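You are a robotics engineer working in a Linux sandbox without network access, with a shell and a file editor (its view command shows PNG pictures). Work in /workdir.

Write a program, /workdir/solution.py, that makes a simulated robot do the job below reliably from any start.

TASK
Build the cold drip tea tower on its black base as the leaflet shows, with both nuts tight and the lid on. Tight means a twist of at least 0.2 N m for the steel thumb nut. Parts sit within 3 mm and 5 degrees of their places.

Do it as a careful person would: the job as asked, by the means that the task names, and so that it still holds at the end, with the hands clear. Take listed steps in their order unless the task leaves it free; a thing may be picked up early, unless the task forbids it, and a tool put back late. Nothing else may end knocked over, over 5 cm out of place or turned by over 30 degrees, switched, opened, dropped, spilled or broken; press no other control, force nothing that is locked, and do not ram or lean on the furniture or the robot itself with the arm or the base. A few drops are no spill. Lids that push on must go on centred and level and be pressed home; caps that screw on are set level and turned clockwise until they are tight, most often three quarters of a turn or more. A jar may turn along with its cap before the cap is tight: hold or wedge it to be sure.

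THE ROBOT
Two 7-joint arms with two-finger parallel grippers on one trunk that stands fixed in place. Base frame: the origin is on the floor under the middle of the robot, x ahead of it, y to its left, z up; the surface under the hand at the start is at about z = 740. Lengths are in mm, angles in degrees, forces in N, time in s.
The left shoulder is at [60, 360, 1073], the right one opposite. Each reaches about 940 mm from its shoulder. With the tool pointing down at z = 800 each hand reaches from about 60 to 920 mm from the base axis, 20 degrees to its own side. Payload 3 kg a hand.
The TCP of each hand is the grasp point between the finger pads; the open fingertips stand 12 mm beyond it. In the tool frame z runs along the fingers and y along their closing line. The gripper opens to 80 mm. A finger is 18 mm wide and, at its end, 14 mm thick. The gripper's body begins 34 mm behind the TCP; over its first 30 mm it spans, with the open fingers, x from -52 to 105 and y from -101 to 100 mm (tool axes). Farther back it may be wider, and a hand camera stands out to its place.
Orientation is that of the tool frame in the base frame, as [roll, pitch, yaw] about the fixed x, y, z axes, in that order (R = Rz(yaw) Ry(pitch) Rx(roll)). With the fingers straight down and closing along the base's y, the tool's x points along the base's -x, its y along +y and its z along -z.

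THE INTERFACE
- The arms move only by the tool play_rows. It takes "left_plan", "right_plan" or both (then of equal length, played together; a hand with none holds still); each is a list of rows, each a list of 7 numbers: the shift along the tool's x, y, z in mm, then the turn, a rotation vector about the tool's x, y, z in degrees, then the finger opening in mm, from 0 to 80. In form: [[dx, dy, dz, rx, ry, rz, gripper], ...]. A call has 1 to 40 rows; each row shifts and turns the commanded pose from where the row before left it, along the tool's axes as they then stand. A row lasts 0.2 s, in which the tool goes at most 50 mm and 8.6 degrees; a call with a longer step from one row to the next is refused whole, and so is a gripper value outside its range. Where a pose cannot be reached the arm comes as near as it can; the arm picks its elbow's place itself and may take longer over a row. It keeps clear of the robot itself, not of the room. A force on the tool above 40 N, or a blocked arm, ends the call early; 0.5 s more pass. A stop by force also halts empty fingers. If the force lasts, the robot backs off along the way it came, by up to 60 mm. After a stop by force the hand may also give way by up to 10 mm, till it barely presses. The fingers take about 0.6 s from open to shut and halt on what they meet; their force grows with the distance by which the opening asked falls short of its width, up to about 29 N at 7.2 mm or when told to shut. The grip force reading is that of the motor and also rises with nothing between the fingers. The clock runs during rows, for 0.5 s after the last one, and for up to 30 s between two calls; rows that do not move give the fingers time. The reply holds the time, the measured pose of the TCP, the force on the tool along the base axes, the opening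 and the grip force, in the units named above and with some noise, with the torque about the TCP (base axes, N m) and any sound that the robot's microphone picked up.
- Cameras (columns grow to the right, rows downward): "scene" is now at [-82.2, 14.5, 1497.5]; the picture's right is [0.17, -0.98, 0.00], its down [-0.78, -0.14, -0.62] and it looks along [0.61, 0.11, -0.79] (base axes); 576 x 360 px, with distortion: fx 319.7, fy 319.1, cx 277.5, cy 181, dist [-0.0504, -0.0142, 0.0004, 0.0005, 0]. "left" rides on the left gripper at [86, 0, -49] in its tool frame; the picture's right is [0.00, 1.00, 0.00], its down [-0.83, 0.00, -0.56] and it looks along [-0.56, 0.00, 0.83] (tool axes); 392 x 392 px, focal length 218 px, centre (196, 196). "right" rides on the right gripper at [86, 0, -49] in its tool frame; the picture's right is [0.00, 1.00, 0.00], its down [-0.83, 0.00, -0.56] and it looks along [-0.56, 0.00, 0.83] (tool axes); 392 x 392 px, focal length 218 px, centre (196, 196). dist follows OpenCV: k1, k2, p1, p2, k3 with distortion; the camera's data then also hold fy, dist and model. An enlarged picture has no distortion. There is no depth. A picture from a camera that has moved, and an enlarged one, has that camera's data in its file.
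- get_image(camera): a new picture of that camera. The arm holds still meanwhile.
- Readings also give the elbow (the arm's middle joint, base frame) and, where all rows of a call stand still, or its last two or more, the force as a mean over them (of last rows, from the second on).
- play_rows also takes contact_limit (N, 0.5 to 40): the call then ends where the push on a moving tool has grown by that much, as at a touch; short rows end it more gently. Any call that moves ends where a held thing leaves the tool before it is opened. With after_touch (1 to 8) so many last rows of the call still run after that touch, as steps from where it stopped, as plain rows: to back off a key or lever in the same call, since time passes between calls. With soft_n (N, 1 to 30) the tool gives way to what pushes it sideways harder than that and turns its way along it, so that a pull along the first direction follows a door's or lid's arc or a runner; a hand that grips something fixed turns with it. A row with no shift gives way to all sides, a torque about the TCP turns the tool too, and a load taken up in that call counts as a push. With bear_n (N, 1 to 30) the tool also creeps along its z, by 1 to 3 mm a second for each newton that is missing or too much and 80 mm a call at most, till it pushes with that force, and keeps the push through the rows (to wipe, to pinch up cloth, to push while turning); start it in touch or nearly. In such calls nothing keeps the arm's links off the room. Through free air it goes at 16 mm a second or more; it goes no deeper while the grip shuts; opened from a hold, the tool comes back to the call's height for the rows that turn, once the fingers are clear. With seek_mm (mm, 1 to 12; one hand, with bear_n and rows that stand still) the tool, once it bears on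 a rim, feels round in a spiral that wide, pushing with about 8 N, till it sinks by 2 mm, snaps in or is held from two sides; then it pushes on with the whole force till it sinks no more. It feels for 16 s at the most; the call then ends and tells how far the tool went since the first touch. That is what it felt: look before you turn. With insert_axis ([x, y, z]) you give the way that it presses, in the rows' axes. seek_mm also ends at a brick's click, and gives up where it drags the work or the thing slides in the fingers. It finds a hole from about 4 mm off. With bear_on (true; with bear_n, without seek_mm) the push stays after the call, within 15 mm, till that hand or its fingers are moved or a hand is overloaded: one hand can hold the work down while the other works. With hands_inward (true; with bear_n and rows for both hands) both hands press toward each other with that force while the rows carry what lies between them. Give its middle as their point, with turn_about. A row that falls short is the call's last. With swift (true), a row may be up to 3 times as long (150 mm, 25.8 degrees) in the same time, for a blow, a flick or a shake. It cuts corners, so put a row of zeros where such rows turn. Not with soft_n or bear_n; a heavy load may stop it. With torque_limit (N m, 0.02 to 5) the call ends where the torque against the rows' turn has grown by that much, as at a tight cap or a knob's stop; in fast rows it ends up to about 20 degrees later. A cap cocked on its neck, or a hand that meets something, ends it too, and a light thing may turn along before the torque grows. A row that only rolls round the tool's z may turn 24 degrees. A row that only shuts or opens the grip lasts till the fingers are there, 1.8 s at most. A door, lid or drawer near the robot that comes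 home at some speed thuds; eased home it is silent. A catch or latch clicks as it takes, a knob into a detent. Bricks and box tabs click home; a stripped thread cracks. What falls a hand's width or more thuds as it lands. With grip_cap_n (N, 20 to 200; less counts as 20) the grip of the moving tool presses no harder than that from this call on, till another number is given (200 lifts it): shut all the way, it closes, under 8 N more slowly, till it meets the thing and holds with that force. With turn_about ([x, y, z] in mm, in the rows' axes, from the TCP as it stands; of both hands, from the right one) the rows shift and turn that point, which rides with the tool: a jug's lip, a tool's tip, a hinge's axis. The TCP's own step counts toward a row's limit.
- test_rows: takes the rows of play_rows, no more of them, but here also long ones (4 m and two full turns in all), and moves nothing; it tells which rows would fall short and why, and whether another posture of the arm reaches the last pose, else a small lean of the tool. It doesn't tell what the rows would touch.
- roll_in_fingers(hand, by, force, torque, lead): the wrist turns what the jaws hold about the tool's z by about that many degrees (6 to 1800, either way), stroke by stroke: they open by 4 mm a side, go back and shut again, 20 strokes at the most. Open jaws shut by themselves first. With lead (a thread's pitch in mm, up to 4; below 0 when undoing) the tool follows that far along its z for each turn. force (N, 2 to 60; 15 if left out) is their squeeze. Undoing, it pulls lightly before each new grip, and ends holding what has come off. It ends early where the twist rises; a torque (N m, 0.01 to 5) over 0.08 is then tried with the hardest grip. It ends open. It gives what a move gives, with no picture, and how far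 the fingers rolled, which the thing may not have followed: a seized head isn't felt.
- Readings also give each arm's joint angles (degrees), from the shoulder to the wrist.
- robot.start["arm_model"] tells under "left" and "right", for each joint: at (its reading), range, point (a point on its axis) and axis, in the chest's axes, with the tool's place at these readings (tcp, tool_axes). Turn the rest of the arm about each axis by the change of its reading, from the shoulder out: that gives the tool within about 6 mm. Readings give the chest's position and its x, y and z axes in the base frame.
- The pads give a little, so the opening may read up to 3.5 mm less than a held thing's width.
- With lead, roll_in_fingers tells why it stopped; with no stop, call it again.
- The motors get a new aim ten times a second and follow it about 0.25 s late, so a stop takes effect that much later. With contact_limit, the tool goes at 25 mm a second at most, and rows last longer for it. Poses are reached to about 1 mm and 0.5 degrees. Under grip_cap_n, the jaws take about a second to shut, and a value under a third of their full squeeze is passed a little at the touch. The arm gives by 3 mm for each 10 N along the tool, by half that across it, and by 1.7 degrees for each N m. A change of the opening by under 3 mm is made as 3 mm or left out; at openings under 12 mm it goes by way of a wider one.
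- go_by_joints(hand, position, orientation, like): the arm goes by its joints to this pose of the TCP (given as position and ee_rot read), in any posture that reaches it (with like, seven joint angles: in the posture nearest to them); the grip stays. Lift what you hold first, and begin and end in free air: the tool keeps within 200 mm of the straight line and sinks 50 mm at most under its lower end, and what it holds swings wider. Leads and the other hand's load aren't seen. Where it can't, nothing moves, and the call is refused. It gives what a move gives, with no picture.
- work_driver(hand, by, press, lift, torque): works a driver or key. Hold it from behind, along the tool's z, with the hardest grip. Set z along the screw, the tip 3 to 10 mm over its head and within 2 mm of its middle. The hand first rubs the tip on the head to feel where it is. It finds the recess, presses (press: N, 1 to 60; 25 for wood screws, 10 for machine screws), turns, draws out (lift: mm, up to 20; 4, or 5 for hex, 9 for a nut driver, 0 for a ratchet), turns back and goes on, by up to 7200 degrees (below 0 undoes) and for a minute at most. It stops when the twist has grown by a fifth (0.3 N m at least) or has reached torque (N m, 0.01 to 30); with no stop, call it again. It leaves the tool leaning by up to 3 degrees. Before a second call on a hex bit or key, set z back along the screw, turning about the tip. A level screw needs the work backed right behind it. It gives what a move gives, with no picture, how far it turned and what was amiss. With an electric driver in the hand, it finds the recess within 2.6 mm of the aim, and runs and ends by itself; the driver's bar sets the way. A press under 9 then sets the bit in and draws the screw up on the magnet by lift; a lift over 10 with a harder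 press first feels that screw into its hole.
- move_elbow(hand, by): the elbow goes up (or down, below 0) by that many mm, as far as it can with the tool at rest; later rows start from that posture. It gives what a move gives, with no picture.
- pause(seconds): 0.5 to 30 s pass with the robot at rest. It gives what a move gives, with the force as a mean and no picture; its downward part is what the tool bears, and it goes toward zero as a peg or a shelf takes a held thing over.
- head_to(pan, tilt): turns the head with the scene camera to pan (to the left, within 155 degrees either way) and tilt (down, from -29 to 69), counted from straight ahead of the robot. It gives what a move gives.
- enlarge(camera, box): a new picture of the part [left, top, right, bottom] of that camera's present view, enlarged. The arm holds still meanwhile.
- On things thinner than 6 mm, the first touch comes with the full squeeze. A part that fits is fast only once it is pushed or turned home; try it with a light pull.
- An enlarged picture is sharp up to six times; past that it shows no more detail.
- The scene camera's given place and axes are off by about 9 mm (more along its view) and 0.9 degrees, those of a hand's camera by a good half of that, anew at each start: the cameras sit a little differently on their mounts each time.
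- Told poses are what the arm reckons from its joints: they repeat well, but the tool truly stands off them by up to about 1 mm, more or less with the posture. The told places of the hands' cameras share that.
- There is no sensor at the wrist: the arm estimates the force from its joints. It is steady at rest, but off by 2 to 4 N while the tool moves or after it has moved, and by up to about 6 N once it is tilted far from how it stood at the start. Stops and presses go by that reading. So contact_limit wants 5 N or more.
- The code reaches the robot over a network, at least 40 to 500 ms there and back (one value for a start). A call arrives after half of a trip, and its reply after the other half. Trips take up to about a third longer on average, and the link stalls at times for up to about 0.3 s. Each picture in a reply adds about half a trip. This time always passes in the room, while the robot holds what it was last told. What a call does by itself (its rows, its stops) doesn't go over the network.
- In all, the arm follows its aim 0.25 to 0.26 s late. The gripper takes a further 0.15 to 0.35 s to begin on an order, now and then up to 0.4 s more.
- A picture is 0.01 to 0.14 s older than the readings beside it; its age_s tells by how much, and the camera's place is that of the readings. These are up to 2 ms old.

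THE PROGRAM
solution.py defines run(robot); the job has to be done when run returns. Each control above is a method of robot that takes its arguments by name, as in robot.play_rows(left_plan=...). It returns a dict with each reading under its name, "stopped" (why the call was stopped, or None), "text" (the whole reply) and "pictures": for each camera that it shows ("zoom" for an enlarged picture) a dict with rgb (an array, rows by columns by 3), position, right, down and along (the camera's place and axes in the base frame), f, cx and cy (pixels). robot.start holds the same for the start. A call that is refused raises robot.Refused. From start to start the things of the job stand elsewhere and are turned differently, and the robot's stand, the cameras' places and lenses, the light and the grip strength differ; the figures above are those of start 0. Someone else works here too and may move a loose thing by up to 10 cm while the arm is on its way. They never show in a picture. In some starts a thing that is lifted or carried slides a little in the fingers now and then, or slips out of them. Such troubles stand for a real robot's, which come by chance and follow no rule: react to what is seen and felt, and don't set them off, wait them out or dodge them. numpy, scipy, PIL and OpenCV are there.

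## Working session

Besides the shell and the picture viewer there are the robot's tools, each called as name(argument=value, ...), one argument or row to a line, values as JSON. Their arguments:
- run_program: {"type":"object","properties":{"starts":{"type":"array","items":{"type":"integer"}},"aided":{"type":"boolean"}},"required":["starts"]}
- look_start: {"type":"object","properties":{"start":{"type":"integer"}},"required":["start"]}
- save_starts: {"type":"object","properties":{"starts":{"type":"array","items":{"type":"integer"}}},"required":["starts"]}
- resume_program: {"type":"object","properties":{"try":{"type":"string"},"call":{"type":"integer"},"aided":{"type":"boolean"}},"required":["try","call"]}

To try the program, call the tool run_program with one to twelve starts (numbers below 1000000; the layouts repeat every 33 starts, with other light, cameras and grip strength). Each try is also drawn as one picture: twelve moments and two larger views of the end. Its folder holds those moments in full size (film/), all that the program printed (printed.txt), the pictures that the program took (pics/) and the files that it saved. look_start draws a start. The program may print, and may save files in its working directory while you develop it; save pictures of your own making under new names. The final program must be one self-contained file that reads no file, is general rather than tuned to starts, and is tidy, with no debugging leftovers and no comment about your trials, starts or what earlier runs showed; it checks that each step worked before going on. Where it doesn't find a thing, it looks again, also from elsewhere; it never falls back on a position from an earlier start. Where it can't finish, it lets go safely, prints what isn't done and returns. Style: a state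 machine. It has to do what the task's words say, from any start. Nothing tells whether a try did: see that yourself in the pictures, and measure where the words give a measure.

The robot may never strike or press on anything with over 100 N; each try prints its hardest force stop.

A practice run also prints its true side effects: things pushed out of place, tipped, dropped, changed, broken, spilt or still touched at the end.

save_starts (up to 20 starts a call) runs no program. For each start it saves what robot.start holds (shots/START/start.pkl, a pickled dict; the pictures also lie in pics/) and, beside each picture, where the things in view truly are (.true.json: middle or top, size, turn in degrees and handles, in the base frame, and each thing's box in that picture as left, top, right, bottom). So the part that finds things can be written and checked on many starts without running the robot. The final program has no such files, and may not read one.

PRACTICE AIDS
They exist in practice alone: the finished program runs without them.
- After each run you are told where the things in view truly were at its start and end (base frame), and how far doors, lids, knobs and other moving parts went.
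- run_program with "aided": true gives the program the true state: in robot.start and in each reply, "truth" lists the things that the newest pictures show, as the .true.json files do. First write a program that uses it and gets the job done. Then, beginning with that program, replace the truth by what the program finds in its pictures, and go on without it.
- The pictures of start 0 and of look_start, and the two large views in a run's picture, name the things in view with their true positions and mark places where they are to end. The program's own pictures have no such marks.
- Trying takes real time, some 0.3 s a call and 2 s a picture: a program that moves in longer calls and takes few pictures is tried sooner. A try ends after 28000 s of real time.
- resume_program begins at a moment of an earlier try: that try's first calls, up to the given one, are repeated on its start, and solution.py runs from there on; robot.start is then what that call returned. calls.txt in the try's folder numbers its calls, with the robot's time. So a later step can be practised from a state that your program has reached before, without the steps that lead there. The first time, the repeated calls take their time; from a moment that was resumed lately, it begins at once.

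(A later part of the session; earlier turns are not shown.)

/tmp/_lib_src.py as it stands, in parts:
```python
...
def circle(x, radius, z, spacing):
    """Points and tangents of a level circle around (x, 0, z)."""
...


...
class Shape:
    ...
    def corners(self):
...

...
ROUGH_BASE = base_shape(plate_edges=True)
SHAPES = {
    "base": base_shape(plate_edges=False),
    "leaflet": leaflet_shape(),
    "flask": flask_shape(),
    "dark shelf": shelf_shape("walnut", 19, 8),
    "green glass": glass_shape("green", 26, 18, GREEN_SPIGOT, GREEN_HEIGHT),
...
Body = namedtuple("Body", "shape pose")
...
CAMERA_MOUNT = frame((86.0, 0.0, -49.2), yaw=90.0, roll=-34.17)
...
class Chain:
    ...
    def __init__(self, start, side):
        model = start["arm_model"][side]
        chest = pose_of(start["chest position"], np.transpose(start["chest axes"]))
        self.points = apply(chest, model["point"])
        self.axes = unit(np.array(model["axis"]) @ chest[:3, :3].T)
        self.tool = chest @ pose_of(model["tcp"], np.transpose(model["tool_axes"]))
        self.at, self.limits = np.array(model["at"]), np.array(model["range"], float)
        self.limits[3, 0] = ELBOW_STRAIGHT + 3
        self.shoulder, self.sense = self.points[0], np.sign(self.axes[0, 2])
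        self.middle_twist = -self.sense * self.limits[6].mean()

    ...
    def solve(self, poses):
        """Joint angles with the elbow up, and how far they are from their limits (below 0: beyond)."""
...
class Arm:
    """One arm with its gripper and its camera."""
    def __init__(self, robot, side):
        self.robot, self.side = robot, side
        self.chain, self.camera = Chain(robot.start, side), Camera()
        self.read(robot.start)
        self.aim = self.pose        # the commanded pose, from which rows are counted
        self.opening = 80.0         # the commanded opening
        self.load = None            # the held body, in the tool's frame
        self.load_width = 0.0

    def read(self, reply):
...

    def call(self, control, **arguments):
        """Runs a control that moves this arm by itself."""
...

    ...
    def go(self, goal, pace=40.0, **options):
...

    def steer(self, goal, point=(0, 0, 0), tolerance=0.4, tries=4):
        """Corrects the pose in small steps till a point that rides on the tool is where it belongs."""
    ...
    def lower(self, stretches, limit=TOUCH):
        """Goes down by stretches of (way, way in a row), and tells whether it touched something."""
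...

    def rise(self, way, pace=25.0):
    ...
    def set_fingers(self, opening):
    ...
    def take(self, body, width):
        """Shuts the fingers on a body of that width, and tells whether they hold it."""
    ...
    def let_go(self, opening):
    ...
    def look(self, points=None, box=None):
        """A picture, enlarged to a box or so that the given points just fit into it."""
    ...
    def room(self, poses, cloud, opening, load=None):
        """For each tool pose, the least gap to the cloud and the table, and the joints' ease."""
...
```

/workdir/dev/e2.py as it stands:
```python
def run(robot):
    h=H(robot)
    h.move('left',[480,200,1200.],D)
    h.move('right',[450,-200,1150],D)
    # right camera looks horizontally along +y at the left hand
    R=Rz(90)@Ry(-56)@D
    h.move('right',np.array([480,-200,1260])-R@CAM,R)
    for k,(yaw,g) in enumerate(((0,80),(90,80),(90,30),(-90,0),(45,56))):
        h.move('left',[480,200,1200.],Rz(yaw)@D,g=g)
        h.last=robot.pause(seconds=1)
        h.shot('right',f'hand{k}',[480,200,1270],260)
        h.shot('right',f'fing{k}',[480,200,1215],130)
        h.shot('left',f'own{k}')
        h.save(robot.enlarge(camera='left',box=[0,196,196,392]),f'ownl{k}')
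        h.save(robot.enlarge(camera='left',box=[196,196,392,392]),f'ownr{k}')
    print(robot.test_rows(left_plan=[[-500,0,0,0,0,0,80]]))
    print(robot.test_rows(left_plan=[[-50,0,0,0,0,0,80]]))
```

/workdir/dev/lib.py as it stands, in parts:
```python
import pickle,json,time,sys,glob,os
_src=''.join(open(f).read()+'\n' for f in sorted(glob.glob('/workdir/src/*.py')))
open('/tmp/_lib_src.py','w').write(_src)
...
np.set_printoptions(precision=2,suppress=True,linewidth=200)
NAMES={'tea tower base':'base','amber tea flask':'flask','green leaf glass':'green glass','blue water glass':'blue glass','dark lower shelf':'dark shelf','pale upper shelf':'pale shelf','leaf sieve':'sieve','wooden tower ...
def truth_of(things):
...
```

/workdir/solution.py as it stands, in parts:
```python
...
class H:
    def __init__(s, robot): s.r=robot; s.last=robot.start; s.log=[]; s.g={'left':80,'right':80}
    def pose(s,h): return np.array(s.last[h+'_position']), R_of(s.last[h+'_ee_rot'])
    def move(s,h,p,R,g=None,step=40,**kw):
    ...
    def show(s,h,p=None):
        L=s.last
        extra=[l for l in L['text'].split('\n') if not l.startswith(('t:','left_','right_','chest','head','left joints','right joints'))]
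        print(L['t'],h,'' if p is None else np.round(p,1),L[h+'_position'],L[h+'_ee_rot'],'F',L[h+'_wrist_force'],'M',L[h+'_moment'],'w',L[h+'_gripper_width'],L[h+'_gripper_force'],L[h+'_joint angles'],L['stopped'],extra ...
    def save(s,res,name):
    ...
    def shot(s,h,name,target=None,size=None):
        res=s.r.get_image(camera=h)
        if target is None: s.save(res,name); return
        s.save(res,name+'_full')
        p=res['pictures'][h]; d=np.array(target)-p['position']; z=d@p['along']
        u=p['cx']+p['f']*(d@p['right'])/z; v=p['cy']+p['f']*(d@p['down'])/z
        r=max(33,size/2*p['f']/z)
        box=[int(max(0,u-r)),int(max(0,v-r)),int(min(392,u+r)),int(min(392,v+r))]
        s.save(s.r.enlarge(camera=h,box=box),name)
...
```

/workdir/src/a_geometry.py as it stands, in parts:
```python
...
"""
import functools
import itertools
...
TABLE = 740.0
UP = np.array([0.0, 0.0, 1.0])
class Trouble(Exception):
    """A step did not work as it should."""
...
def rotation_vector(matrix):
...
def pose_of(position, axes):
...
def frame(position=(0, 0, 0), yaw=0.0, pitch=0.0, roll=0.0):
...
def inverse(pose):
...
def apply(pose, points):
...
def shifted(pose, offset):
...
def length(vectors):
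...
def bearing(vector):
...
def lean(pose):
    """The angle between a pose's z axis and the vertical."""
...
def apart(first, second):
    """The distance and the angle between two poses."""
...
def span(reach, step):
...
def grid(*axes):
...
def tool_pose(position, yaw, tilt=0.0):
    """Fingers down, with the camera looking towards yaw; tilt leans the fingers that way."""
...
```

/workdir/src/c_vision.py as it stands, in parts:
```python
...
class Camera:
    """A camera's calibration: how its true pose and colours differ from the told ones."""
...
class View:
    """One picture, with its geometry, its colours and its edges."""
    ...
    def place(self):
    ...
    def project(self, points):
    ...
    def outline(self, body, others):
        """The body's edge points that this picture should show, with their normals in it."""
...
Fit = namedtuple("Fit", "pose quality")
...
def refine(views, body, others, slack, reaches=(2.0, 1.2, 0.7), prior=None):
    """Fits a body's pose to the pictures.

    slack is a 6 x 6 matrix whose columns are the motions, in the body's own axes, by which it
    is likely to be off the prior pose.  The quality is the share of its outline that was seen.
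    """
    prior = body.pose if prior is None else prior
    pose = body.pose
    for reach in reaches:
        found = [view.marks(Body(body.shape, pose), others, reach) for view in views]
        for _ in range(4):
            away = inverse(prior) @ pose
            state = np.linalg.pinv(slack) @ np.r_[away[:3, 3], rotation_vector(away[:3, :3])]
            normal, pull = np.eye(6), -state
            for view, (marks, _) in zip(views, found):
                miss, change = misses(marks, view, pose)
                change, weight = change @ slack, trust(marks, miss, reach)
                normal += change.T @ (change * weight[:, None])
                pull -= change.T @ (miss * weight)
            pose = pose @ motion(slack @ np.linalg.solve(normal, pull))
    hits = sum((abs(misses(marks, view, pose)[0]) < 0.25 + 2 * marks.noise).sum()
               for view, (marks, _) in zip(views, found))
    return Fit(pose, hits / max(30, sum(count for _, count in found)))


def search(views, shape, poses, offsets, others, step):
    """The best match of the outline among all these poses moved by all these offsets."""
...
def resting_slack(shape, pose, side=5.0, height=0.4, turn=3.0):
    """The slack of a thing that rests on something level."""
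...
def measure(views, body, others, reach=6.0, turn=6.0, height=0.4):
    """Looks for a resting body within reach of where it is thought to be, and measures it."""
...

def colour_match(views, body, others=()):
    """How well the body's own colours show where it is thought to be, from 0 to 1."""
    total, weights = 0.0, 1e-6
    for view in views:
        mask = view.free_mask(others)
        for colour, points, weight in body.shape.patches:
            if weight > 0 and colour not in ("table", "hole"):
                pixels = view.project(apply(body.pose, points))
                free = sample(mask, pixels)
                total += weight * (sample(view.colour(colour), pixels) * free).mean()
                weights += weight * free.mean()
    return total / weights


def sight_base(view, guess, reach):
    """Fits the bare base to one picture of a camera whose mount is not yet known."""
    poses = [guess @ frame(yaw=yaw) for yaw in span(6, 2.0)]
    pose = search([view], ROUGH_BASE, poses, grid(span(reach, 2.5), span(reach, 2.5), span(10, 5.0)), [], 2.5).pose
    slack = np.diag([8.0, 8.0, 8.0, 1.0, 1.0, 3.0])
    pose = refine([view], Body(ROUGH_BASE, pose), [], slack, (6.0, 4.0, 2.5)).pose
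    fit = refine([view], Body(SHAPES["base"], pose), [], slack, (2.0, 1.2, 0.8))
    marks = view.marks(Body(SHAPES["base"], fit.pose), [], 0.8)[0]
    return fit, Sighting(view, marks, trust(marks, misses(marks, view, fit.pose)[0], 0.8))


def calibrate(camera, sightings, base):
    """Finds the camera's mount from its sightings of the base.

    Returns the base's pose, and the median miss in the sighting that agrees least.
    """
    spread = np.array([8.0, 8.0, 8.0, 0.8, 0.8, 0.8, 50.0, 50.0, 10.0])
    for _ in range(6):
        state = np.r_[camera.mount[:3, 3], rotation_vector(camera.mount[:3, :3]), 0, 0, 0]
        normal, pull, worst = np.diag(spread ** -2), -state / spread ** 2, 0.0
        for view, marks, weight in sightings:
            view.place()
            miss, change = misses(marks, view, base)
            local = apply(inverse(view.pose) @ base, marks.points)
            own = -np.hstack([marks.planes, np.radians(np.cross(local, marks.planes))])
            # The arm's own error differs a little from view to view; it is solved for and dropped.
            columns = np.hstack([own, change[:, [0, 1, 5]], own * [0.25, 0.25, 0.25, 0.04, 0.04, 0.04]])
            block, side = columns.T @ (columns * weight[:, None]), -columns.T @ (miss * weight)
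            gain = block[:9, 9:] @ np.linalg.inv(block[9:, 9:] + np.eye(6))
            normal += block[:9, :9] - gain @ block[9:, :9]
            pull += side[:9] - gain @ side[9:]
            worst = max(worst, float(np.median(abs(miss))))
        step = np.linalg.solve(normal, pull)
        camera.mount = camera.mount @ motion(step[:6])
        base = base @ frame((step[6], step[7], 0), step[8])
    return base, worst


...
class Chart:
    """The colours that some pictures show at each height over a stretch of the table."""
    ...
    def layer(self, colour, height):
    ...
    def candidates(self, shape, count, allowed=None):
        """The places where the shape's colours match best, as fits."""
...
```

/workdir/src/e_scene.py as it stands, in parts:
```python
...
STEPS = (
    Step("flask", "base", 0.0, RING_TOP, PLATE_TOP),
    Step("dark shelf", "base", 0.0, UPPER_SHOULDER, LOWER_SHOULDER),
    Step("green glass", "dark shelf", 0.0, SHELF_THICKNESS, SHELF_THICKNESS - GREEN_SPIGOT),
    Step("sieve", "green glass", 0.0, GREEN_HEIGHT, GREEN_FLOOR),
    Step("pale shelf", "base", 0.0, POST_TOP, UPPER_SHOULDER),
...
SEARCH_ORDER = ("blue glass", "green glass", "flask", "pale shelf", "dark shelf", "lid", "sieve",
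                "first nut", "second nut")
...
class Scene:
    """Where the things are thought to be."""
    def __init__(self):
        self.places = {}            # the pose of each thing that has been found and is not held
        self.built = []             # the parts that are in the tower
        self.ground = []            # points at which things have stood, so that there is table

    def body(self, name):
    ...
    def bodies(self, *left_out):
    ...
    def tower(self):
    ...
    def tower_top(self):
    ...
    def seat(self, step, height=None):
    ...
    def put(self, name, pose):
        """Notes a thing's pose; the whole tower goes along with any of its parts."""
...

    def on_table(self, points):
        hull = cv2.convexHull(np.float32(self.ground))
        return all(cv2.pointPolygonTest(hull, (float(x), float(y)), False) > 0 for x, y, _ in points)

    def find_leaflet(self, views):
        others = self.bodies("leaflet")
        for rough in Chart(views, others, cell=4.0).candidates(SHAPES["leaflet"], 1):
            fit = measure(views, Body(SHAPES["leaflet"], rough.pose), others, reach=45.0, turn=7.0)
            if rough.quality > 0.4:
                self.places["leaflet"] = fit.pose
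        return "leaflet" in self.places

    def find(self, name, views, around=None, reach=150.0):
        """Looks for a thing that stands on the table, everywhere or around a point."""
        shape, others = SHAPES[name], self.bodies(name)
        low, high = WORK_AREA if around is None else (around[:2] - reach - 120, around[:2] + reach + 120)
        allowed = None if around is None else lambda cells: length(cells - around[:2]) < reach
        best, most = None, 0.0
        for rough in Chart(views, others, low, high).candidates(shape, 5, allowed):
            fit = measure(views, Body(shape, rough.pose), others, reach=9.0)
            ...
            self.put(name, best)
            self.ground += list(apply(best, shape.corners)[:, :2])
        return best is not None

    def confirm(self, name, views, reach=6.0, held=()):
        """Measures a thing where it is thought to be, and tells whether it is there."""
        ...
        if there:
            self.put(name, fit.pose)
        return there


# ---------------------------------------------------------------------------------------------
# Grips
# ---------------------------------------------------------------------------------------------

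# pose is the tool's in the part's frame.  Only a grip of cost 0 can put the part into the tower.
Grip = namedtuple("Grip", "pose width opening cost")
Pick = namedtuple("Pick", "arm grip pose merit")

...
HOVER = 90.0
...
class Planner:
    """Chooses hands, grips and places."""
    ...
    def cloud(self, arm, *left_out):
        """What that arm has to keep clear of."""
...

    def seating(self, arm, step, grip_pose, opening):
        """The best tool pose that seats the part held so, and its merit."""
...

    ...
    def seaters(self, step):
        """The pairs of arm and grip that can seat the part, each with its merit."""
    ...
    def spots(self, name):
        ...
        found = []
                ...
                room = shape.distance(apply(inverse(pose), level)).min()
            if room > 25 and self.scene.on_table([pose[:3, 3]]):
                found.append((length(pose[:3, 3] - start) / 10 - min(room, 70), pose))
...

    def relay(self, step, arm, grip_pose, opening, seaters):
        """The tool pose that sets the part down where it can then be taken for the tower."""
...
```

```bash
cd /workdir && cat > src/f_task.py <<'E'
# ---------------------------------------------------------------------------------------------
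# The job
# ---------------------------------------------------------------------------------------------

class State(enum.Enum):
    PARK = "park"
    FIND_BASE = "find_base"
    CALIBRATE = "calibrate"
    SURVEY = "survey"
    CHOOSE = "choose"
    APPROACH = "approach"
    GRASP = "grasp"
    SET_DOWN = "set_down"
    CARRY = "carry"
    INSERT = "insert"
    TIGHTEN = "tighten"
    RELEASE = "release"
    CHECK = "check"
    RECOVER = "recover"
    FINISH = "finish"
    DONE = "done"


SAFE_HEIGHT = 1045.0        # the fingertips pass over the posts and the leaflet
CARRY_HEIGHT = 110.0        # a part's foot passes over the loose parts
GAP = 7.0                   # between a part and its support, for the last look
NUDGES = [(0, 0), (0, 0)] + [(r * np.cos(a), r * np.sin(a)) for r, n in ((0.9, 5), (1.8, 8))
                             for a in np.arange(n) * 4 * np.pi / (n + 1 - n % 2)]
QUARTERS = [(x, y, x + 200, y + 200) for x in (0, 192) for y in (0, 192)]
# Where a hand looks at the table from: x, y outwards on its own side, z, yaw inwards, tilt.
VIEWPOINTS = ((470, 220, 1230, 0, -15), (680, 150, 1120, 0, -15), (380, 330, 1120, 60, -5),
              (640, 300, 1120, 110, -5), (420, 60, 1130, -50, -10))


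class Builder:
    """The state machine: each state is a method that returns the next state."""

    def __init__(self, robot):
        self.robot, self.scene = robot, Scene()
        self.arms = [Arm(robot, "left"), Arm(robot, "right")]
        self.planner = Planner(self.scene, self.arms)
        self.steps = list(STEPS)    # those still to do
        self.troubles = Counter()
        self.arm = self.pick = self.relay = self.spin = None

    def run(self):
        state = State.PARK
        while state is not State.DONE:
            try:
                state = getattr(self, state.value)()
            except (Trouble, self.robot.Refused) as trouble:
                state = self.after(trouble, state)

    @property
    def step(self):
        return self.steps[0]

    def after(self, trouble, state):
        """The state that follows a trouble."""
        print(f"{self.step.part}, {state.value}: {trouble}")
        self.troubles[self.step.part] += 1
        if self.troubles[self.step.part] > 1 or state is State.FINISH:
            return State.FINISH if state is not State.FINISH else State.DONE
        return state if state in (State.PARK, State.FIND_BASE, State.CALIBRATE) else State.RECOVER

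    # ----- moving and looking

    def travel(self, arm, goal, floor=0.0):
        for other in self.arms:
            if other is not arm:
                self.stow(other)
        arm.travel(goal, self.planner.cloud(arm), floor)

    def stow(self, arm):
        home = tool_pose((330, 520 * np.sign(arm.chain.shoulder[1]), 1150), 0)
        if apart(arm.pose, home)[0] > 10:
            arm.travel(home, self.planner.cloud(arm), SAFE_HEIGHT)

    def held(self, view):
        return [Body(self.arm.load.shape, view.tool @ self.arm.load.pose)] if self.arm.load else []

    def look_at(self, *bodies):
        return self.arm.look(np.vstack([apply(body.pose, body.shape.corners) for body in bodies]))

    def measure_load(self, view):
        """Finds out how the part sits in the fingers."""
        fit = measure_held(view, self.arm.load)
        if fit.quality < 0.4:
            raise Trouble("the part is not seen in the fingers")
        self.arm.load = Body(self.arm.load.shape, fit.pose)

    def locate(self, name, view, reach=12.0):
        """Measures a thing in the picture; if it has been moved, looks around for it."""
        if not (self.scene.confirm(name, [view], reach, self.held(view))
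                or self.scene.find(name, [view], self.scene.places[name][:3, 3])):
            raise Trouble(f"the {name} is not where it was")

    def over_seat(self, height):
        """The tool pose that holds the part's foot at this height over its support's."""
        return self.scene.seat(self.step, height) @ self.spin @ inverse(self.arm.load.pose)

    def foot_height(self):
        return (inverse(self.scene.places[self.step.support]) @ self.arm.pose @ self.arm.load.pose)[2, 3]

    # ----- getting ready

    def park(self):
        for arm in self.arms:
            arm.rise(max(0.0, SAFE_HEIGHT + 20 - arm.pose[2, 3]))
        for arm in self.arms:
            self.stow(arm)
        return State.FIND_BASE

    def find_base(self):
        camera = Camera()
        for pan, tilt in ((0, 50), (20, 45), (-20, 55)):
            self.robot.head_to(pan=pan, tilt=tilt)
            view = View(self.robot.get_image(camera="scene")["pictures"]["scene"], camera)
            for fit in Chart([view], [], cell=4.0).candidates(SHAPES["base"], 1):
                if fit.quality > 0.5:
                    self.scene.places["base"] = fit.pose
                    return State.CALIBRATE
        raise Trouble("the base is not seen")

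    def calibrate(self):
        """Each hand's camera finds its own mount from pictures of the base."""
        for arm in self.arms:
            sightings, base = [], self.scene.places["base"]
            for pose in self.planner.views_of_base(arm):
                self.travel(arm, pose, SAFE_HEIGHT)
                view = arm.look(apply(base, ROUGH_BASE.corners * 1.15) if sightings else None)
                if not sightings:
                    found = Chart([view], [], base[:2, 3] - 280, base[:2, 3] + 280).candidates(SHAPES["base"], 1)
                    base = found[0].pose if found else base
                fit, sighting = sight_base(view, base, 25.0)
                if fit.quality > 0.6:
                    sightings.append(sighting)
                    base, miss = calibrate(arm.camera, sightings, base)
                    self.scene.places["base"] = base
            if len(sightings) < 4 or miss > 1.0:
                raise Trouble(f"the {arm.side} camera's pictures of the base do not agree")
        return State.SURVEY

    def survey(self):
        """Looks over the table, from one place after another, till every thing is found."""
        views = []
        for number, (x, y, z, yaw, tilt) in enumerate(VIEWPOINTS):
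            for arm in self.arms[::-1]:
                side = np.sign(arm.chain.shoulder[1])
                self.travel(arm, tool_pose((x, side * y, z), -side * yaw, tilt), SAFE_HEIGHT)
                views += [arm.look(box=box) for box in QUARTERS]
            if "leaflet" not in self.scene.places:
                self.scene.find_leaflet(views)
            for name in SEARCH_ORDER:
                if name not in self.scene.places:
                    self.scene.find(name, views)
            self.scene.find_table(views)
            if len(self.scene.places) == len(SHAPES):
                break
        for name in ("leaflet", self.step.part):
            if name not in self.scene.places:
                raise Trouble(f"the {name} is not seen")
        return State.CHOOSE

    # ----- taking a part

    def choose(self):
        if self.step.part not in self.scene.places:
            return State.SURVEY
        self.pick, self.relay = self.planner.choose(self.step)
        self.arm = self.pick.arm
        return State.APPROACH

    def approach(self):
        """Comes over the part and looks whether it is still there."""
        name, arm = self.step.part, self.arm
        planned = self.scene.places[name]
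        arm.set_fingers(self.pick.grip.opening)
        self.travel(arm, shifted(self.pick.pose, HOVER * UP), TABLE + CARRY_HEIGHT + 12)
        self.locate(name, arm.look())
        distance, angle = apart(planned, self.scene.places[name])
        if distance > 10 or angle > 8 and SHAPES[name].symmetry == 180:
            return State.CHOOSE
        self.pick = self.pick._replace(pose=self.scene.places[name] @ inverse(planned) @ self.pick.pose)
        return State.GRASP

    def grasp(self):
        name, arm, goal = self.step.part, self.arm, self.pick.pose
        arm.go(shifted(goal, HOVER * UP))
        if arm.lower([(HOVER - 35, 5.0)]):
            raise Trouble("the hand met something over the part")
        arm.steer(shifted(goal, 35 * UP), tolerance=0.7, tries=2)
        if arm.lower([(arm.pose[2, 3] - goal[2, 3], 2.5)]):
            raise Trouble("the fingers met something beside the part")
        planned = self.scene.places[name]
        if not self.scene.confirm(name, [self.look_at(self.scene.body(name))], 4.0):
            raise Trouble("the part is not between the fingers")
        arm.steer(self.scene.places[name] @ inverse(planned) @ goal, tolerance=0.7, tries=2)
        if not arm.take(self.scene.body(name), self.pick.grip.width):
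            raise Trouble("the fingers shut on nothing")
        del self.scene.places[name]
        arm.rise(HOVER)
        return State.SET_DOWN if self.relay else State.CARRY

    def set_down(self):
        """Puts the part on a free spot from which it can be taken for the tower."""
        name, arm = self.step.part, self.arm
        self.measure_load(self.look_at(Body(arm.load.shape, arm.pose @ arm.load.pose)))
        goal = self.planner.relay(self.step, arm, inverse(arm.load.pose), self.pick.grip.opening,
                                  self.planner.seaters(self.step))
        if goal is None:
            raise Trouble("there is no free spot for the part")
        self.travel(arm, shifted(goal, HOVER * UP), goal[2, 3] + CARRY_HEIGHT)
        spot = goal @ arm.load.pose
        self.measure_load(arm.look())
        arm.go(shifted(spot @ inverse(arm.load.pose), HOVER * UP))
        arm.lower([(HOVER - 6, 5.0), (10, 1.0)])
        pose = arm.pose @ arm.load.pose
        if abs(pose[2, 3] - TABLE) > 5:
            raise Trouble("the part met something over the table")
        arm.let_go(self.pick.grip.opening)
        self.scene.put(name, frame((*pose[:2, 3], TABLE), bearing(pose[:3, 0])))
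        arm.rise(HOVER)
        self.locate(name, arm.look())
        return State.CHOOSE

    # ----- putting it into the tower

    def carry(self):
        """Brings the part over the tower and measures both."""
        step, arm = self.step, self.arm
        seated, merit = self.planner.seating(arm, step, inverse(arm.load.pose), self.pick.grip.width + 6)
        if not np.isfinite(merit):
            return State.SET_DOWN
        self.spin = inverse(self.scene.seat(step)) @ seated @ arm.load.pose
        over = self.over_seat(self.scene.tower_top() + 25 - self.scene.places[step.support][2, 3])
        # A shelf is held aside, as it would hide the posts.
        aside = 3.5 * over[:3, 1] * arm.load.pose[1, 3] * (arm.load.shape.symmetry == 180)
        self.travel(arm, shifted(over, aside))
        view = arm.look()
        self.measure_load(view)
        self.locate(step.support, view)
        return State.INSERT

    def insert(self):
        """Lowers the part into its place; where it catches, looks again and feels around."""
        step, arm = self.step, self.arm
        shelf = arm.load.shape.symmetry == 180
        high = max(step.entry + GAP, self.scene.tower_top() + 12 - self.scene.places[step.support][2, 3])
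        arm.go(self.over_seat(high), 15.0)
        if arm.lower([(self.foot_height() - step.entry - GAP, 4.0)]):
            raise Trouble("the part met something over its place")
        for number, nudge in enumerate(NUDGES):
            if number < 2:
                self.aim_at_seat(shelf)
            arm.steer(shifted(self.over_seat(step.entry + (GAP - 4 if number else GAP - 3)), (*nudge, 0)),
                      arm.load.pose[:3, 3])
            if self.sink():
                return State.TIGHTEN if "nut" in step.part else State.RELEASE
            arm.rise(step.entry + (GAP if number == 0 else 3) - self.foot_height(), 6.0)
        raise Trouble("the part does not go in")

    def aim_at_seat(self, shelf):
        step, arm = self.step, self.arm
        load = Body(arm.load.shape, arm.pose @ arm.load.pose)
        view = self.look_at(load) if shelf else arm.look(np.vstack([
            apply(load.pose, load.shape.corners * [1.3, 1.3, 0.8]),
            apply(self.scene.seat(step, step.entry), load.shape.corners * [1.3, 1.3, 0] - 8 * UP)]))
        self.measure_load(view)
        if not shelf:
            self.scene.adjust(step.support, [view], self.held(view))

    def sink(self):
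        """Lowers the part till it touches, and tells whether it is in."""
        step, arm = self.step, self.arm
        height, depth = self.foot_height(), step.entry - step.seat
        short = 4.0 if step.part == "sieve" else -3.0
        if "nut" in step.part:
            arm.lower([(height - step.seat, 0.7)])
            return self.foot_height() < step.entry - 1.2
        arm.lower([(height - step.entry + 3, 0.8), (depth - 3 - max(short, 3), 3.0), (max(short, 3) - short, 0.7)])
        return self.foot_height() < step.seat + max(short, 0) + 2.0

    def tighten(self):
        arm = self.arm
        arm.load = None
        for _ in range(4):
            arm.call("roll_in_fingers", by=1800, force=15, torque=0.35, lead=1.25)
            print(arm.reply["text"])
            if "twist" in arm.reply["text"]:
                break
        arm.opening = arm.width
        return State.RELEASE

    def release(self):
        step, arm = self.step, self.arm
        if step.part == "lid":
            arm.lower([(3.0, 0.4)], limit=10.0)
        arm.let_go(self.pick.grip.width + (6 if step.part != "sieve" else 16))
        self.scene.places[step.part] = self.scene.seat(step) @ self.spin
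        self.scene.built.append(step.part)
        arm.rise(max(45.0, self.scene.tower_top() + 35 - arm.pose[2, 3]), 15.0)
        return State.CHECK

    def check(self):
        step = self.step
        seated = self.scene.body(step.part)
        fit = measure([self.look_at(seated)], seated, self.scene.bodies(step.part), 3.0, 2.0, height=3.0)
        if fit.quality < 0.4 or apart(fit.pose, seated.pose)[0] > 3:
            raise Trouble("the part is not seen in its place")
        self.scene.places[step.part] = pose_of((*fit.pose[:2, 3], seated.pose[2, 3]), fit.pose[:3, :3])
        print(f"The {step.part} is in place.")
        del self.steps[0]
        return State.CHOOSE if self.steps else State.FINISH

    # ----- after a trouble, and at the end

    def recover(self):
        return State.FINISH

    def finish(self):
        for arm in self.arms:
            arm.let_go(min(80, arm.width + 8))
            arm.rise(max(0.0, SAFE_HEIGHT + 60 - arm.pose[2, 3]))
            self.stow(arm)
        print("Not done: " + ", ".join(step.part for step in self.steps) if self.steps else "The tower is built.")
        return State.DONE


def run(robot):
    Builder(robot).run()
E
python3 - <<'E'
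s=open('/workdir/src/a_geometry.py').read()
s=s.replace('import functools','import enum\nimport functools')
open('/workdir/src/a_geometry.py','w').write(s)

s=open('/workdir/src/c_vision.py').read()
s=s.replace('''def colour_match(''','''def measure_held(view, load):
    """Measures the pose, in the tool's frame, of a body in the fingers; it may have slid."""
    shape, held = load
    offsets = grid(span(5, 1.0), [0], np.arange(-5, 19, 1.0)) @ view.tool[:3, :3].T
    poses = [view.tool @ frame(pitch=pitch) @ held for pitch in span(12, 3.0)]
    turn, offset = held[:3, :3].T, held[:3, 3]
    to_own = np.block([[turn, turn @ np.radians(np.cross(np.eye(3), offset)).T], [0 * turn, turn]])
    fits = []
    for pose, slide in ((view.tool @ held, 0.6), (search([view], shape, poses, offsets, [], 1.0).pose, 3.0)):
        slack = to_own @ np.diag([slide, 0.5, slide, 0.4, slide, 0.6])
        fits.append(refine([view], Body(shape, pose), [], slack, (1.8, 1.1, 0.7)))
    fit = fits[1] if fits[1].quality > fits[0].quality + 0.06 else fits[0]
    return Fit(inverse(view.tool) @ fit.pose, fit.quality)


def colour_match(''')
open('/workdir/src/c_vision.py','w').write(s)

s=open('/workdir/src/e_scene.py').read()
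s=s.replace('''        self.ground = []            # points at which things have stood, so that there is table
''','''        self.table = None           # the outline of the table top
''')
a=s.index('    def on_table'); b=s.index('    def find_leaflet')
s=s[:a]+'''    def find_table(self, views):
        chart = Chart(views, self.bodies(), cell=8.0)
        seen = cv2.morphologyEx(np.uint8(chart.layer("table", 0) > 0.5), cv2.MORPH_OPEN, np.ones((5, 5)))
        self.table = cv2.convexHull(np.float32([*chart.cells[seen > 0], *(body.pose[:2, 3] for body in self.bodies())]))

    def on_table(self, point, margin):
        return cv2.pointPolygonTest(self.table, (float(point[0]), float(point[1])), True) > margin

'''+s[b:]
s=s.replace('''            self.ground += list(apply(best, shape.corners)[:, :2])
''','')
s=s.replace("self.scene.on_table([pose[:3, 3]])","self.scene.on_table((x, y), 75)")
s=s.replace('''            self.put(name, fit.pose)
        return there
''','''            self.put(name, fit.pose)
        return there

    def adjust(self, name, views, held):
        """Corrects a thing's pose by what little of it the pictures show."""
        body = self.body(name)
        slack = resting_slack(*body, side=0.8, height=0.2, turn=0.15)
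        fit = refine(views, body, self.bodies(name) + held, slack, (1.6, 1.1, 0.7))
        if fit.quality > 0.4:
            self.put(name, fit.pose)
''')
s=s.replace('''    def seating(self, arm''','''    def views_of_base(self, arm):
        """Tool poses that show the base from several sides and distances."""
        middle, found = self.scene.places["base"][:3, 3] + 105 * UP, []
        outwards = bearing(middle - arm.chain.shoulder)
        for twist, height in ((0, 1130), (65, 1050), (125, 1090), (-5, 1050), (-70, 1090)):
            poses = []
            for share, tilt in itertools.product((1.0, 0.75, 0.5), (0, 10, 20)):
                pose = tool_pose((0, 0, height), outwards + share * twist * arm.chain.sense, tilt)
                camera = pose @ CAMERA_MOUNT
                ahead = camera[:3, 2] * (middle[2] - camera[2, 3]) / camera[2, 2]
                poses.append(shifted(pose, middle - camera[:3, 3] - ahead))
            found += [pose for pose, ease in zip(poses, arm.chain.solve(np.array(poses))[1]) if ease > 8][:1]
        return found

    def seating(self, arm''')
open('/workdir/src/e_scene.py','w').write(s)
E
cat > dev/hooks.py <<'E'


# ============================ development hooks (not part of the final program) ================
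import pickle as _pickle, time as _time, traceback as _tb, os as _os
from PIL import Image as _Image
np.set_printoptions(precision=2, suppress=True, linewidth=220)
_NAMES={'tea tower base':'base','amber tea flask':'flask','green leaf glass':'green glass','blue water glass':'blue glass','dark lower shelf':'dark shelf','pale upper shelf':'pale shelf','leaf sieve':'sieve','wooden tower lid':'lid','steel thumb nut':'nut','tea tower leaflet':'leaflet'}
class _D: t=0; calls=0; pics=0; builder=None; log=[]; truth=[]; n=0; last=None
def _p(*a): print(f'[{_D.t:6.1f} c{_D.calls}]',*a,flush=True)
class _Robot:
    def __init__(s,r): s._r=r; s.start=r.start; s.Refused=r.Refused
    def __getattr__(s,k):
        f=getattr(s._r,k)
        def g(**kw):
            try: res=f(**kw)
            except s._r.Refused as e:
                _p('REFUSED',k,e); raise
            _D.calls+=1; _D.t=res.get('t',_D.t)
            if k in('get_image','enlarge'):
                _D.pics+=1
                if 'truth' in res: _D.truth=res['truth']
                return res
            _D.last=res
            side=kw.get('hand') or ('left' if 'left_plan' in kw else 'right')
            extra=[l for l in res['text'].split('\n') if l and not l.startswith(('t:','left_','right_','chest','head','left joints','right joints','truth'))]
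            if k!='head_to' and (VERBOSE or extra or res['stopped']):
                rows=kw.get(side+'_plan')
                _p('   ',k if not rows else f'rows{len(rows)}',side[0],res[side+'_position'],res[side+'_ee_rot'],'F',res[side+'_wrist_force'],'M',res[side+'_moment'],'w',res[side+'_gripper_width'],'j3',res[side+'_joint angles'][2],res['stopped'] or '',extra or '')
            return res
        return g
def _pose(p): return f'{p[:3,3]} yaw {bearing(p[:3,0]):.2f} lean {lean(p):.2f}'
def _overlay(view,bodies,others,tag):
    im=cv2.resize(view.rgb,None,fx=2,fy=2,interpolation=cv2.INTER_CUBIC).copy()
    for b in bodies:
        pts,_=view.outline(b,others)
        for u,v in view.project(pts)*2: cv2.circle(im,(int(u*8-4),int(v*8-4)),6,(255,0,255),-1,cv2.LINE_AA,3)
    _D.n+=1; _Image.fromarray(im).save(f'o{_D.n:03d}_{tag.replace(" ","_")}.jpg',quality=85)
def _name(shape): return next((n for n,s in SHAPES.items() if s is shape),'?')
def _pack(v): return dict(rgb=v.rgb,told=v.told,focal=v.focal,centre=v.centre,nominal=v.nominal,mount=v.camera.mount,tints=list(v.camera.tints),tool=getattr(v,'tool',None),width=getattr(v,'width',80))
def _dump(kind,**kw):
    for k in ('views',):
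        kw[k]=[_pack(v) for v in kw[k]]
    kw['places']=dict(_D.builder.scene.places); kw['built']=list(_D.builder.scene.built); kw['truth']=_D.truth
    _pickle.dump(kw,open(f'd{_D.n:03d}_{kind}.pkl','wb'))
def _true(name,pose):
    c=[t for t in _D.truth if _NAMES.get(t['name']) and _NAMES[t['name']] in name]
    if not c: return ''
    mid=apply(pose,[0,0,SHAPES[name].corners[:,2].max()/2])
    t=min(c,key=lambda t:length(np.array(t['centre'])-mid))
    return f"| truth-est {np.array(t['centre'])-mid} yaw {t['yaw']} tilt {t.get('tilt')}"
def _wrap(owner,name,after):
    f=getattr(owner,name) if not isinstance(owner,dict) else owner[name]
    def g(*a,**k):
        r=f(*a,**k); after(r,*a,**k); return r
    if isinstance(owner,dict): owner[name]=g
    else: setattr(owner,name,g)
_G=globals()
def _a_look(r,arm,*a,**k): r.width=arm.width
_wrap(Arm,'look',_a_look)
def _a_held(r,view,load):
    n=_name(load.shape); d=r.pose@inverse(load.pose)
    _p('  held',n,f'q {r.quality:.2f} foot {r.pose[:3,3]} moved {r.pose[:3,3]-load.pose[:3,3]} turn {rotation_vector(d[:3,:3])}',_true(n,view.tool@r.pose))
    _overlay(view,[Body(load.shape,view.tool@r.pose)],[],'held_'+n); _dump('held',views=[view],name=n,prior=load.pose,fit=tuple(r))
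_wrap(_G,'measure_held',_a_held)
def _a_measure(r,views,body,others,*a,**k):
    n=_name(body.shape)
    if len(views)==1:
        _p('  measure',n,f'q {r.quality:.2f} col {colour_match(views,Body(body.shape,r.pose),others):.2f}',_pose(r.pose),'moved',r.pose[:3,3]-body.pose[:3,3],_true(n,r.pose))
        _overlay(views[0],[Body(body.shape,r.pose)],others,'measure_'+n); _dump('measure',views=views,name=n,prior=body.pose,fit=tuple(r),others=[(_name(o.shape),o.pose) for o in others])
_wrap(_G,'measure',_a_measure)
_adjust=Scene.adjust
def _adj(s,name,views,held):
    old=s.places[name]; _adjust(s,name,views,held); new=s.places[name]
    _p('  adjust',name,_pose(new),'moved',new[:3,3]-old[:3,3]); _overlay(views[0],[s.body(name)],s.bodies(name)+held,'adjust_'+name)
Scene.adjust=_adj
def _a_find(r,s,name,views,*a,**k):
    _p('  find',name,r,_pose(s.places[name]) if r else '',_true(name,s.places[name]) if r else '')
_wrap(Scene,'find',_a_find)
def _a_table(r,s,views):
    _D.n+=1; _dump('survey',views=views)
    if 'leaflet' in s.places: _p('  leaflet',_pose(s.places['leaflet']),_true('leaflet',s.places['leaflet']))
_wrap(Scene,'find_table',_a_table)
def _a_cal(r,camera,sightings,base): _p('  calibrate',len(sightings),_pose(r[0]),f'miss {r[1]:.2f}',camera.mount[:3,3],rotation_vector(camera.mount[:3,:3]))
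_wrap(_G,'calibrate',_a_cal)
def _a_sight(r,view,*a):
    if r[0].quality<0.75: _p('  sight_base q',round(r[0].quality,2)); _overlay(view,[Body(SHAPES['base'],r[0].pose)],[],'sight')
_wrap(_G,'sight_base',_a_sight)
def _a_choose(r,pl,step):
    pick=r[0]; gaps,ease=pick.arm.room(pick.pose[None],pl.cloud(pick.arm,step.part),pick.grip.opening)
    _p('  choose',step.part,pick.arm.side,'relay' if r[1] else 'direct',f'w {pick.grip.width:.0f} tilt {180-lean(pick.pose):.0f} gap {gaps[0]:.0f} ease {ease[0]:.0f}',pick.pose[:3,3])
_wrap(Planner,'choose',_a_choose)
def _a_sink(r,b): _p('  sink',r,f'foot {b.foot_height():.1f} entry {b.step.entry} seat {b.step.seat}', 'off',(inverse(b.scene.seat(b.step))@b.arm.pose@b.arm.load.pose)[:2,3],'F',b.arm.reply[b.arm.side+'_wrist_force'])
_wrap(Builder,'sink',_a_sink)
def _state(name):
    f=getattr(Builder,name)
    def g(b):
        _p('STATE',name,b.steps[0].part if b.steps else '',f'cpu {_time.process_time():.0f} pics {_D.pics}')
        if name in('carry','insert','tighten','choose','release','recover'): _save(b,name)
        if (name,b.steps[0].part if b.steps else '')==STOP_AT: raise SystemExit
        return f(b)
    setattr(Builder,name,g)
def _save(b,state):
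    d=dict(state=state,places=b.scene.places,built=b.scene.built,table=b.scene.table,steps=[tuple(s) for s in b.steps],relay=b.relay,spin=b.spin,arm=b.arm and b.arm.side,
      pick=b.pick and (tuple(b.pick.grip),b.pick.pose),
      arms=[dict(aim=a.aim,opening=a.opening,load=a.load and (_name(a.load.shape),a.load.pose),load_width=a.load_width,mount=a.camera.mount,offsets=a.camera.offsets,tints=a.camera.tints) for a in b.arms])
    _pickle.dump(d,open(f's{_D.calls:04d}_{state}.pkl','wb'))
def _restore(b,d):
    b.scene.places,b.scene.built,b.scene.table=d['places'],d['built'],d['table']
    b.steps=[s for s in STEPS if s.part in [t[0] for t in d['steps']]]; b.relay=d['relay']; b.spin=d['spin']
    for a,e in zip(b.arms,d['arms']):
        a.aim,a.opening,a.load_width=e['aim'],e['opening'],e['load_width']; a.load=e['load'] and Body(SHAPES[e['load'][0]],e['load'][1])
        a.camera.mount,a.camera.offsets,a.camera.tints=e['mount'],e['offsets'],e['tints']
        if a.side==d['arm']: b.arm=a
    if d['pick']: b.pick=Pick(b.arm,Grip(*d['pick'][0]),d['pick'][1],0)
    return State(d['state'])
for _s in State:
    if _s is not State.DONE: _state(_s.value)
def run(robot):
    r=_Robot(robot)
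    if RESUME:
        d=_pickle.loads(RESUME); st=dict(d['start']); st.update({k:v for k,v in robot.start.items() if k!='arm_model'})
        if 'left_position' not in robot.start: st.update(r.pause(seconds=0.5))
        r.start=st
    b=_D.builder=Builder(r)
    try:
        if RESUME:
            first=_restore(b,d); b.park=lambda: first
        if 'experiment' in _G: experiment(b)
        else: b.run()
    except SystemExit: pass
    except Exception: _tb.print_exc(file=__import__('sys').stdout)
    _p('END',f'cpu {_time.process_time():.0f} pics {_D.pics}')
E
cat > build.py <<'E'
"""python3 build.py [final] [quiet] [stop=state:part] [resume=runs/NNN_startS/sXXXX_state.pkl] [exp=file]"""
import sys,glob,pickle,re
opt=dict((a.split('=',1)+[1])[:2] for a in sys.argv[1:])
src='\n\n'.join(open(f).read().strip('\n')+'\n' for f in sorted(glob.glob('/workdir/src/*.py')))
if 'final' not in opt:
    res=None
    if 'resume' in opt:
        d=pickle.load(open(opt['resume'],'rb')); n=int(re.search(r'start(\d+)',opt['resume']).group(1))
        s=pickle.load(open(f'/workdir/shots/{n%33}/start.pkl','rb')); s.pop('pictures'); d['start']=s; res=pickle.dumps(d)
    src+=f"\nVERBOSE={'quiet' not in opt}\nSTOP_AT={tuple(opt['stop'].replace('+',' ').split(':')) if 'stop' in opt else None}\nRESUME={res!r}\n"
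    src+=open('/workdir/dev/hooks.py').read()
    if 'exp' in opt: src+=open(opt['exp']).read()
open('/workdir/solution.py','w').write(src); compile(src,'solution.py','exec'); print(len(src.split('\n')),'lines')
E
python3 build.py
```

```text
1759 lines
```

run_program(
  starts=[16],
  aided=true,
)

```text
start 16: the program ran to its end; ended at 206 s after 83 calls; force stops 0; side effects: none; picture: runs/009_start16/film.png
truly, at the start (base frame, mm): tea tower base middle [508.0, 85.0, 852.0], turned 1.0 degrees; amber tea flask middle [749.0, 19.0, 773.0], turned -79.0 degrees; green leaf glass middle [820.0, 141.0, 778.0], turned -180.0 degrees; blue water glass middle [348.0, 149.0, 786.0], turned 132.0 degrees; dark lower shelf middle [496.0, -132.0, 747.0], turned -94.0 degrees; pale upper shelf middle [812.0, -154.0, 747.0], turned -164.0 degrees; leaf sieve middle [450.0, 186.0, 769.0], turned 95.0 degrees; wooden tower lid middle [235.0, 12.0, 756.0], turned 151.0 degrees; steel thumb nut middle [617.0, -187.0, 748.0], turned 18.0 degrees; steel thumb nut middle [402.0, 253.0, 748.0], turned -69.0 degrees; tea tower leaflet middle [725.0, 383.0, 873.0], turned -9.0 degrees
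truly, at the end (base frame, mm): tea tower base middle [508.0, 85.0, 852.0], turned 1.0 degrees; amber tea flask middle [507.0, 85.0, 797.0], turned -139.0 degrees; green leaf glass middle [820.0, 141.0, 778.0], turned -180.0 degrees; blue water glass middle [348.0, 149.0, 786.0], turned 132.0 degrees; dark lower shelf middle [454.0, -87.0, 747.0], turned -94.0 degrees; pale upper shelf middle [812.0, -154.0, 747.0], turned -164.0 degrees; leaf sieve middle [450.0, 186.0, 769.0], turned 95.0 degrees; wooden tower lid middle [235.0, 12.0, 756.0], turned 151.0 degrees; steel thumb nut middle [617.0, -187.0, 748.0], turned 18.0 degrees; steel thumb nut middle [402.0, 253.0, 748.0], turned -69.0 degrees
c72]   measure flask q 0.74 col 0.00 [507.01  86.16 764.27] yaw -59.43 lean 0.01 moved [-0.6   0.37  0.02] | truth-est [-0.01 -1.16 -0.27] yaw -139.0 tilt 0
The flask is in place.
[ 176.7 c72] STATE choose dark shelf cpu 23 pics 32
[ 176.7 c72]   choose dark shelf left direct w 12 tilt 0 gap 49 ease 55 [ 472.14 -130.29  754.8 ]
[ 176.7 c72] STATE approach dark shelf cpu 23 pics 32
[ 178.2 c73]     rows1 l [506.5, 85.7, 999.4] [-179.9, -0.6, 140.4] F [-0.7, 2.3, -1.3] M [-0.19, -0.22, 0.06] w 25.8 j3 0.6  
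[ 182.6 c74]     rows19 l [472.1, -130.0, 844.5] [180.0, -0.1, 86.2] F [-0.8, 2.8, 1.5] M [-0.34, -0.13, -0.08] w 25.8 j3 9.1  
[ 182.6 c75]   measure dark shelf q 0.98 col 0.94 [ 495.66 -130.89  740.62] yaw 85.82 lean 0.01 moved [0.7  0.92 0.31] | truth-est [ 0.34 -1.11 -0.62] yaw -94.0 tilt 0
[ 182.6 c75] STATE grasp dark shelf cpu 23 pics 33
[ 183.8 c76]     rows2 l [473.1, -129.0, 844.3] [-180.0, -0.1, 85.7] F [-1.4, 2.5, 1.4] M [-0.37, -0.42, 0.05] w 25.8 j3 9.2  
[ 186.5 c77]     rows11 l [472.8, -129.1, 789.8] [-180.0, -0.1, 85.7] F [-0.8, 1.8, 2.7] M [-0.37, -0.08, 0.02] w 25.8 j3 8.4  
[ 189.6 c78]     rows14 l [473.4, -129.3, 766.0] [-180.0, -0.1, 85.7] F [-0.3, 2.4, 2.1] M [-0.31, -0.19, 0.0] w 25.8 j3 8.0 stopped in row 13 (left hand): the force on the tool changed by as much as was asked; the commanded pose now lies on the row's line, as far along as the tool got ["stopped in row 13 (left hand): the force on the tool changed by as much as was asked; the commanded pose now lies on the row's line, as far along as the tool got"]
dark shelf, grasp: the fingers met something beside the part
[ 189.6 c78] STATE recover dark shelf cpu 23 pics 33
[ 189.6 c78] STATE finish dark shelf cpu 23 pics 33
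[ 190.8 c79]     rows1 l [473.4, -129.3, 766.1] [-180.0, -0.1, 85.7] F [-0.1, 1.9, 1.1] M [-0.3, -0.27, -0.01] w 33.9 j3 8.0  
[ 195.7 c80]     rows22 l [472.5, -129.1, 1104.3] [-180.0, -0.1, 85.7] F [-0.6, 1.2, -0.3] M [-0.28, -0.2, -0.05] w 33.9 j3 13.9  
[ 204.3 c81]     rows40 l [327.9, 519.8, 1149.5] [179.9, 0.1, -180.0] F [0.3, 2.9, 0.9] M [-0.26, 0.04, 0.04] w 33.9 j3 -16.6  
[ 205.1 c82]     rows1 r [328.6, -520.2, 1150.7] [179.9, -0.2, 179.9] F [0.9, 0.1, -0.1] M [-0.14, 0.36, 0.04] w 80.1 j3 -27.5  
[ 206.0 c83]     rows2 r [328.6, -520.2, 1150.7] [179.9, -0.2, 179.9] F [0.9, 0.1, 0.0] M [-0.14, 0.35, 0.04] w 80.1 j3 -27.5  
Not done: dark shelf, green glass, sieve, pale shelf, first nut, second nut, blue glass, lid
[ 206.0 c83] END cpu 23 pics 33
```

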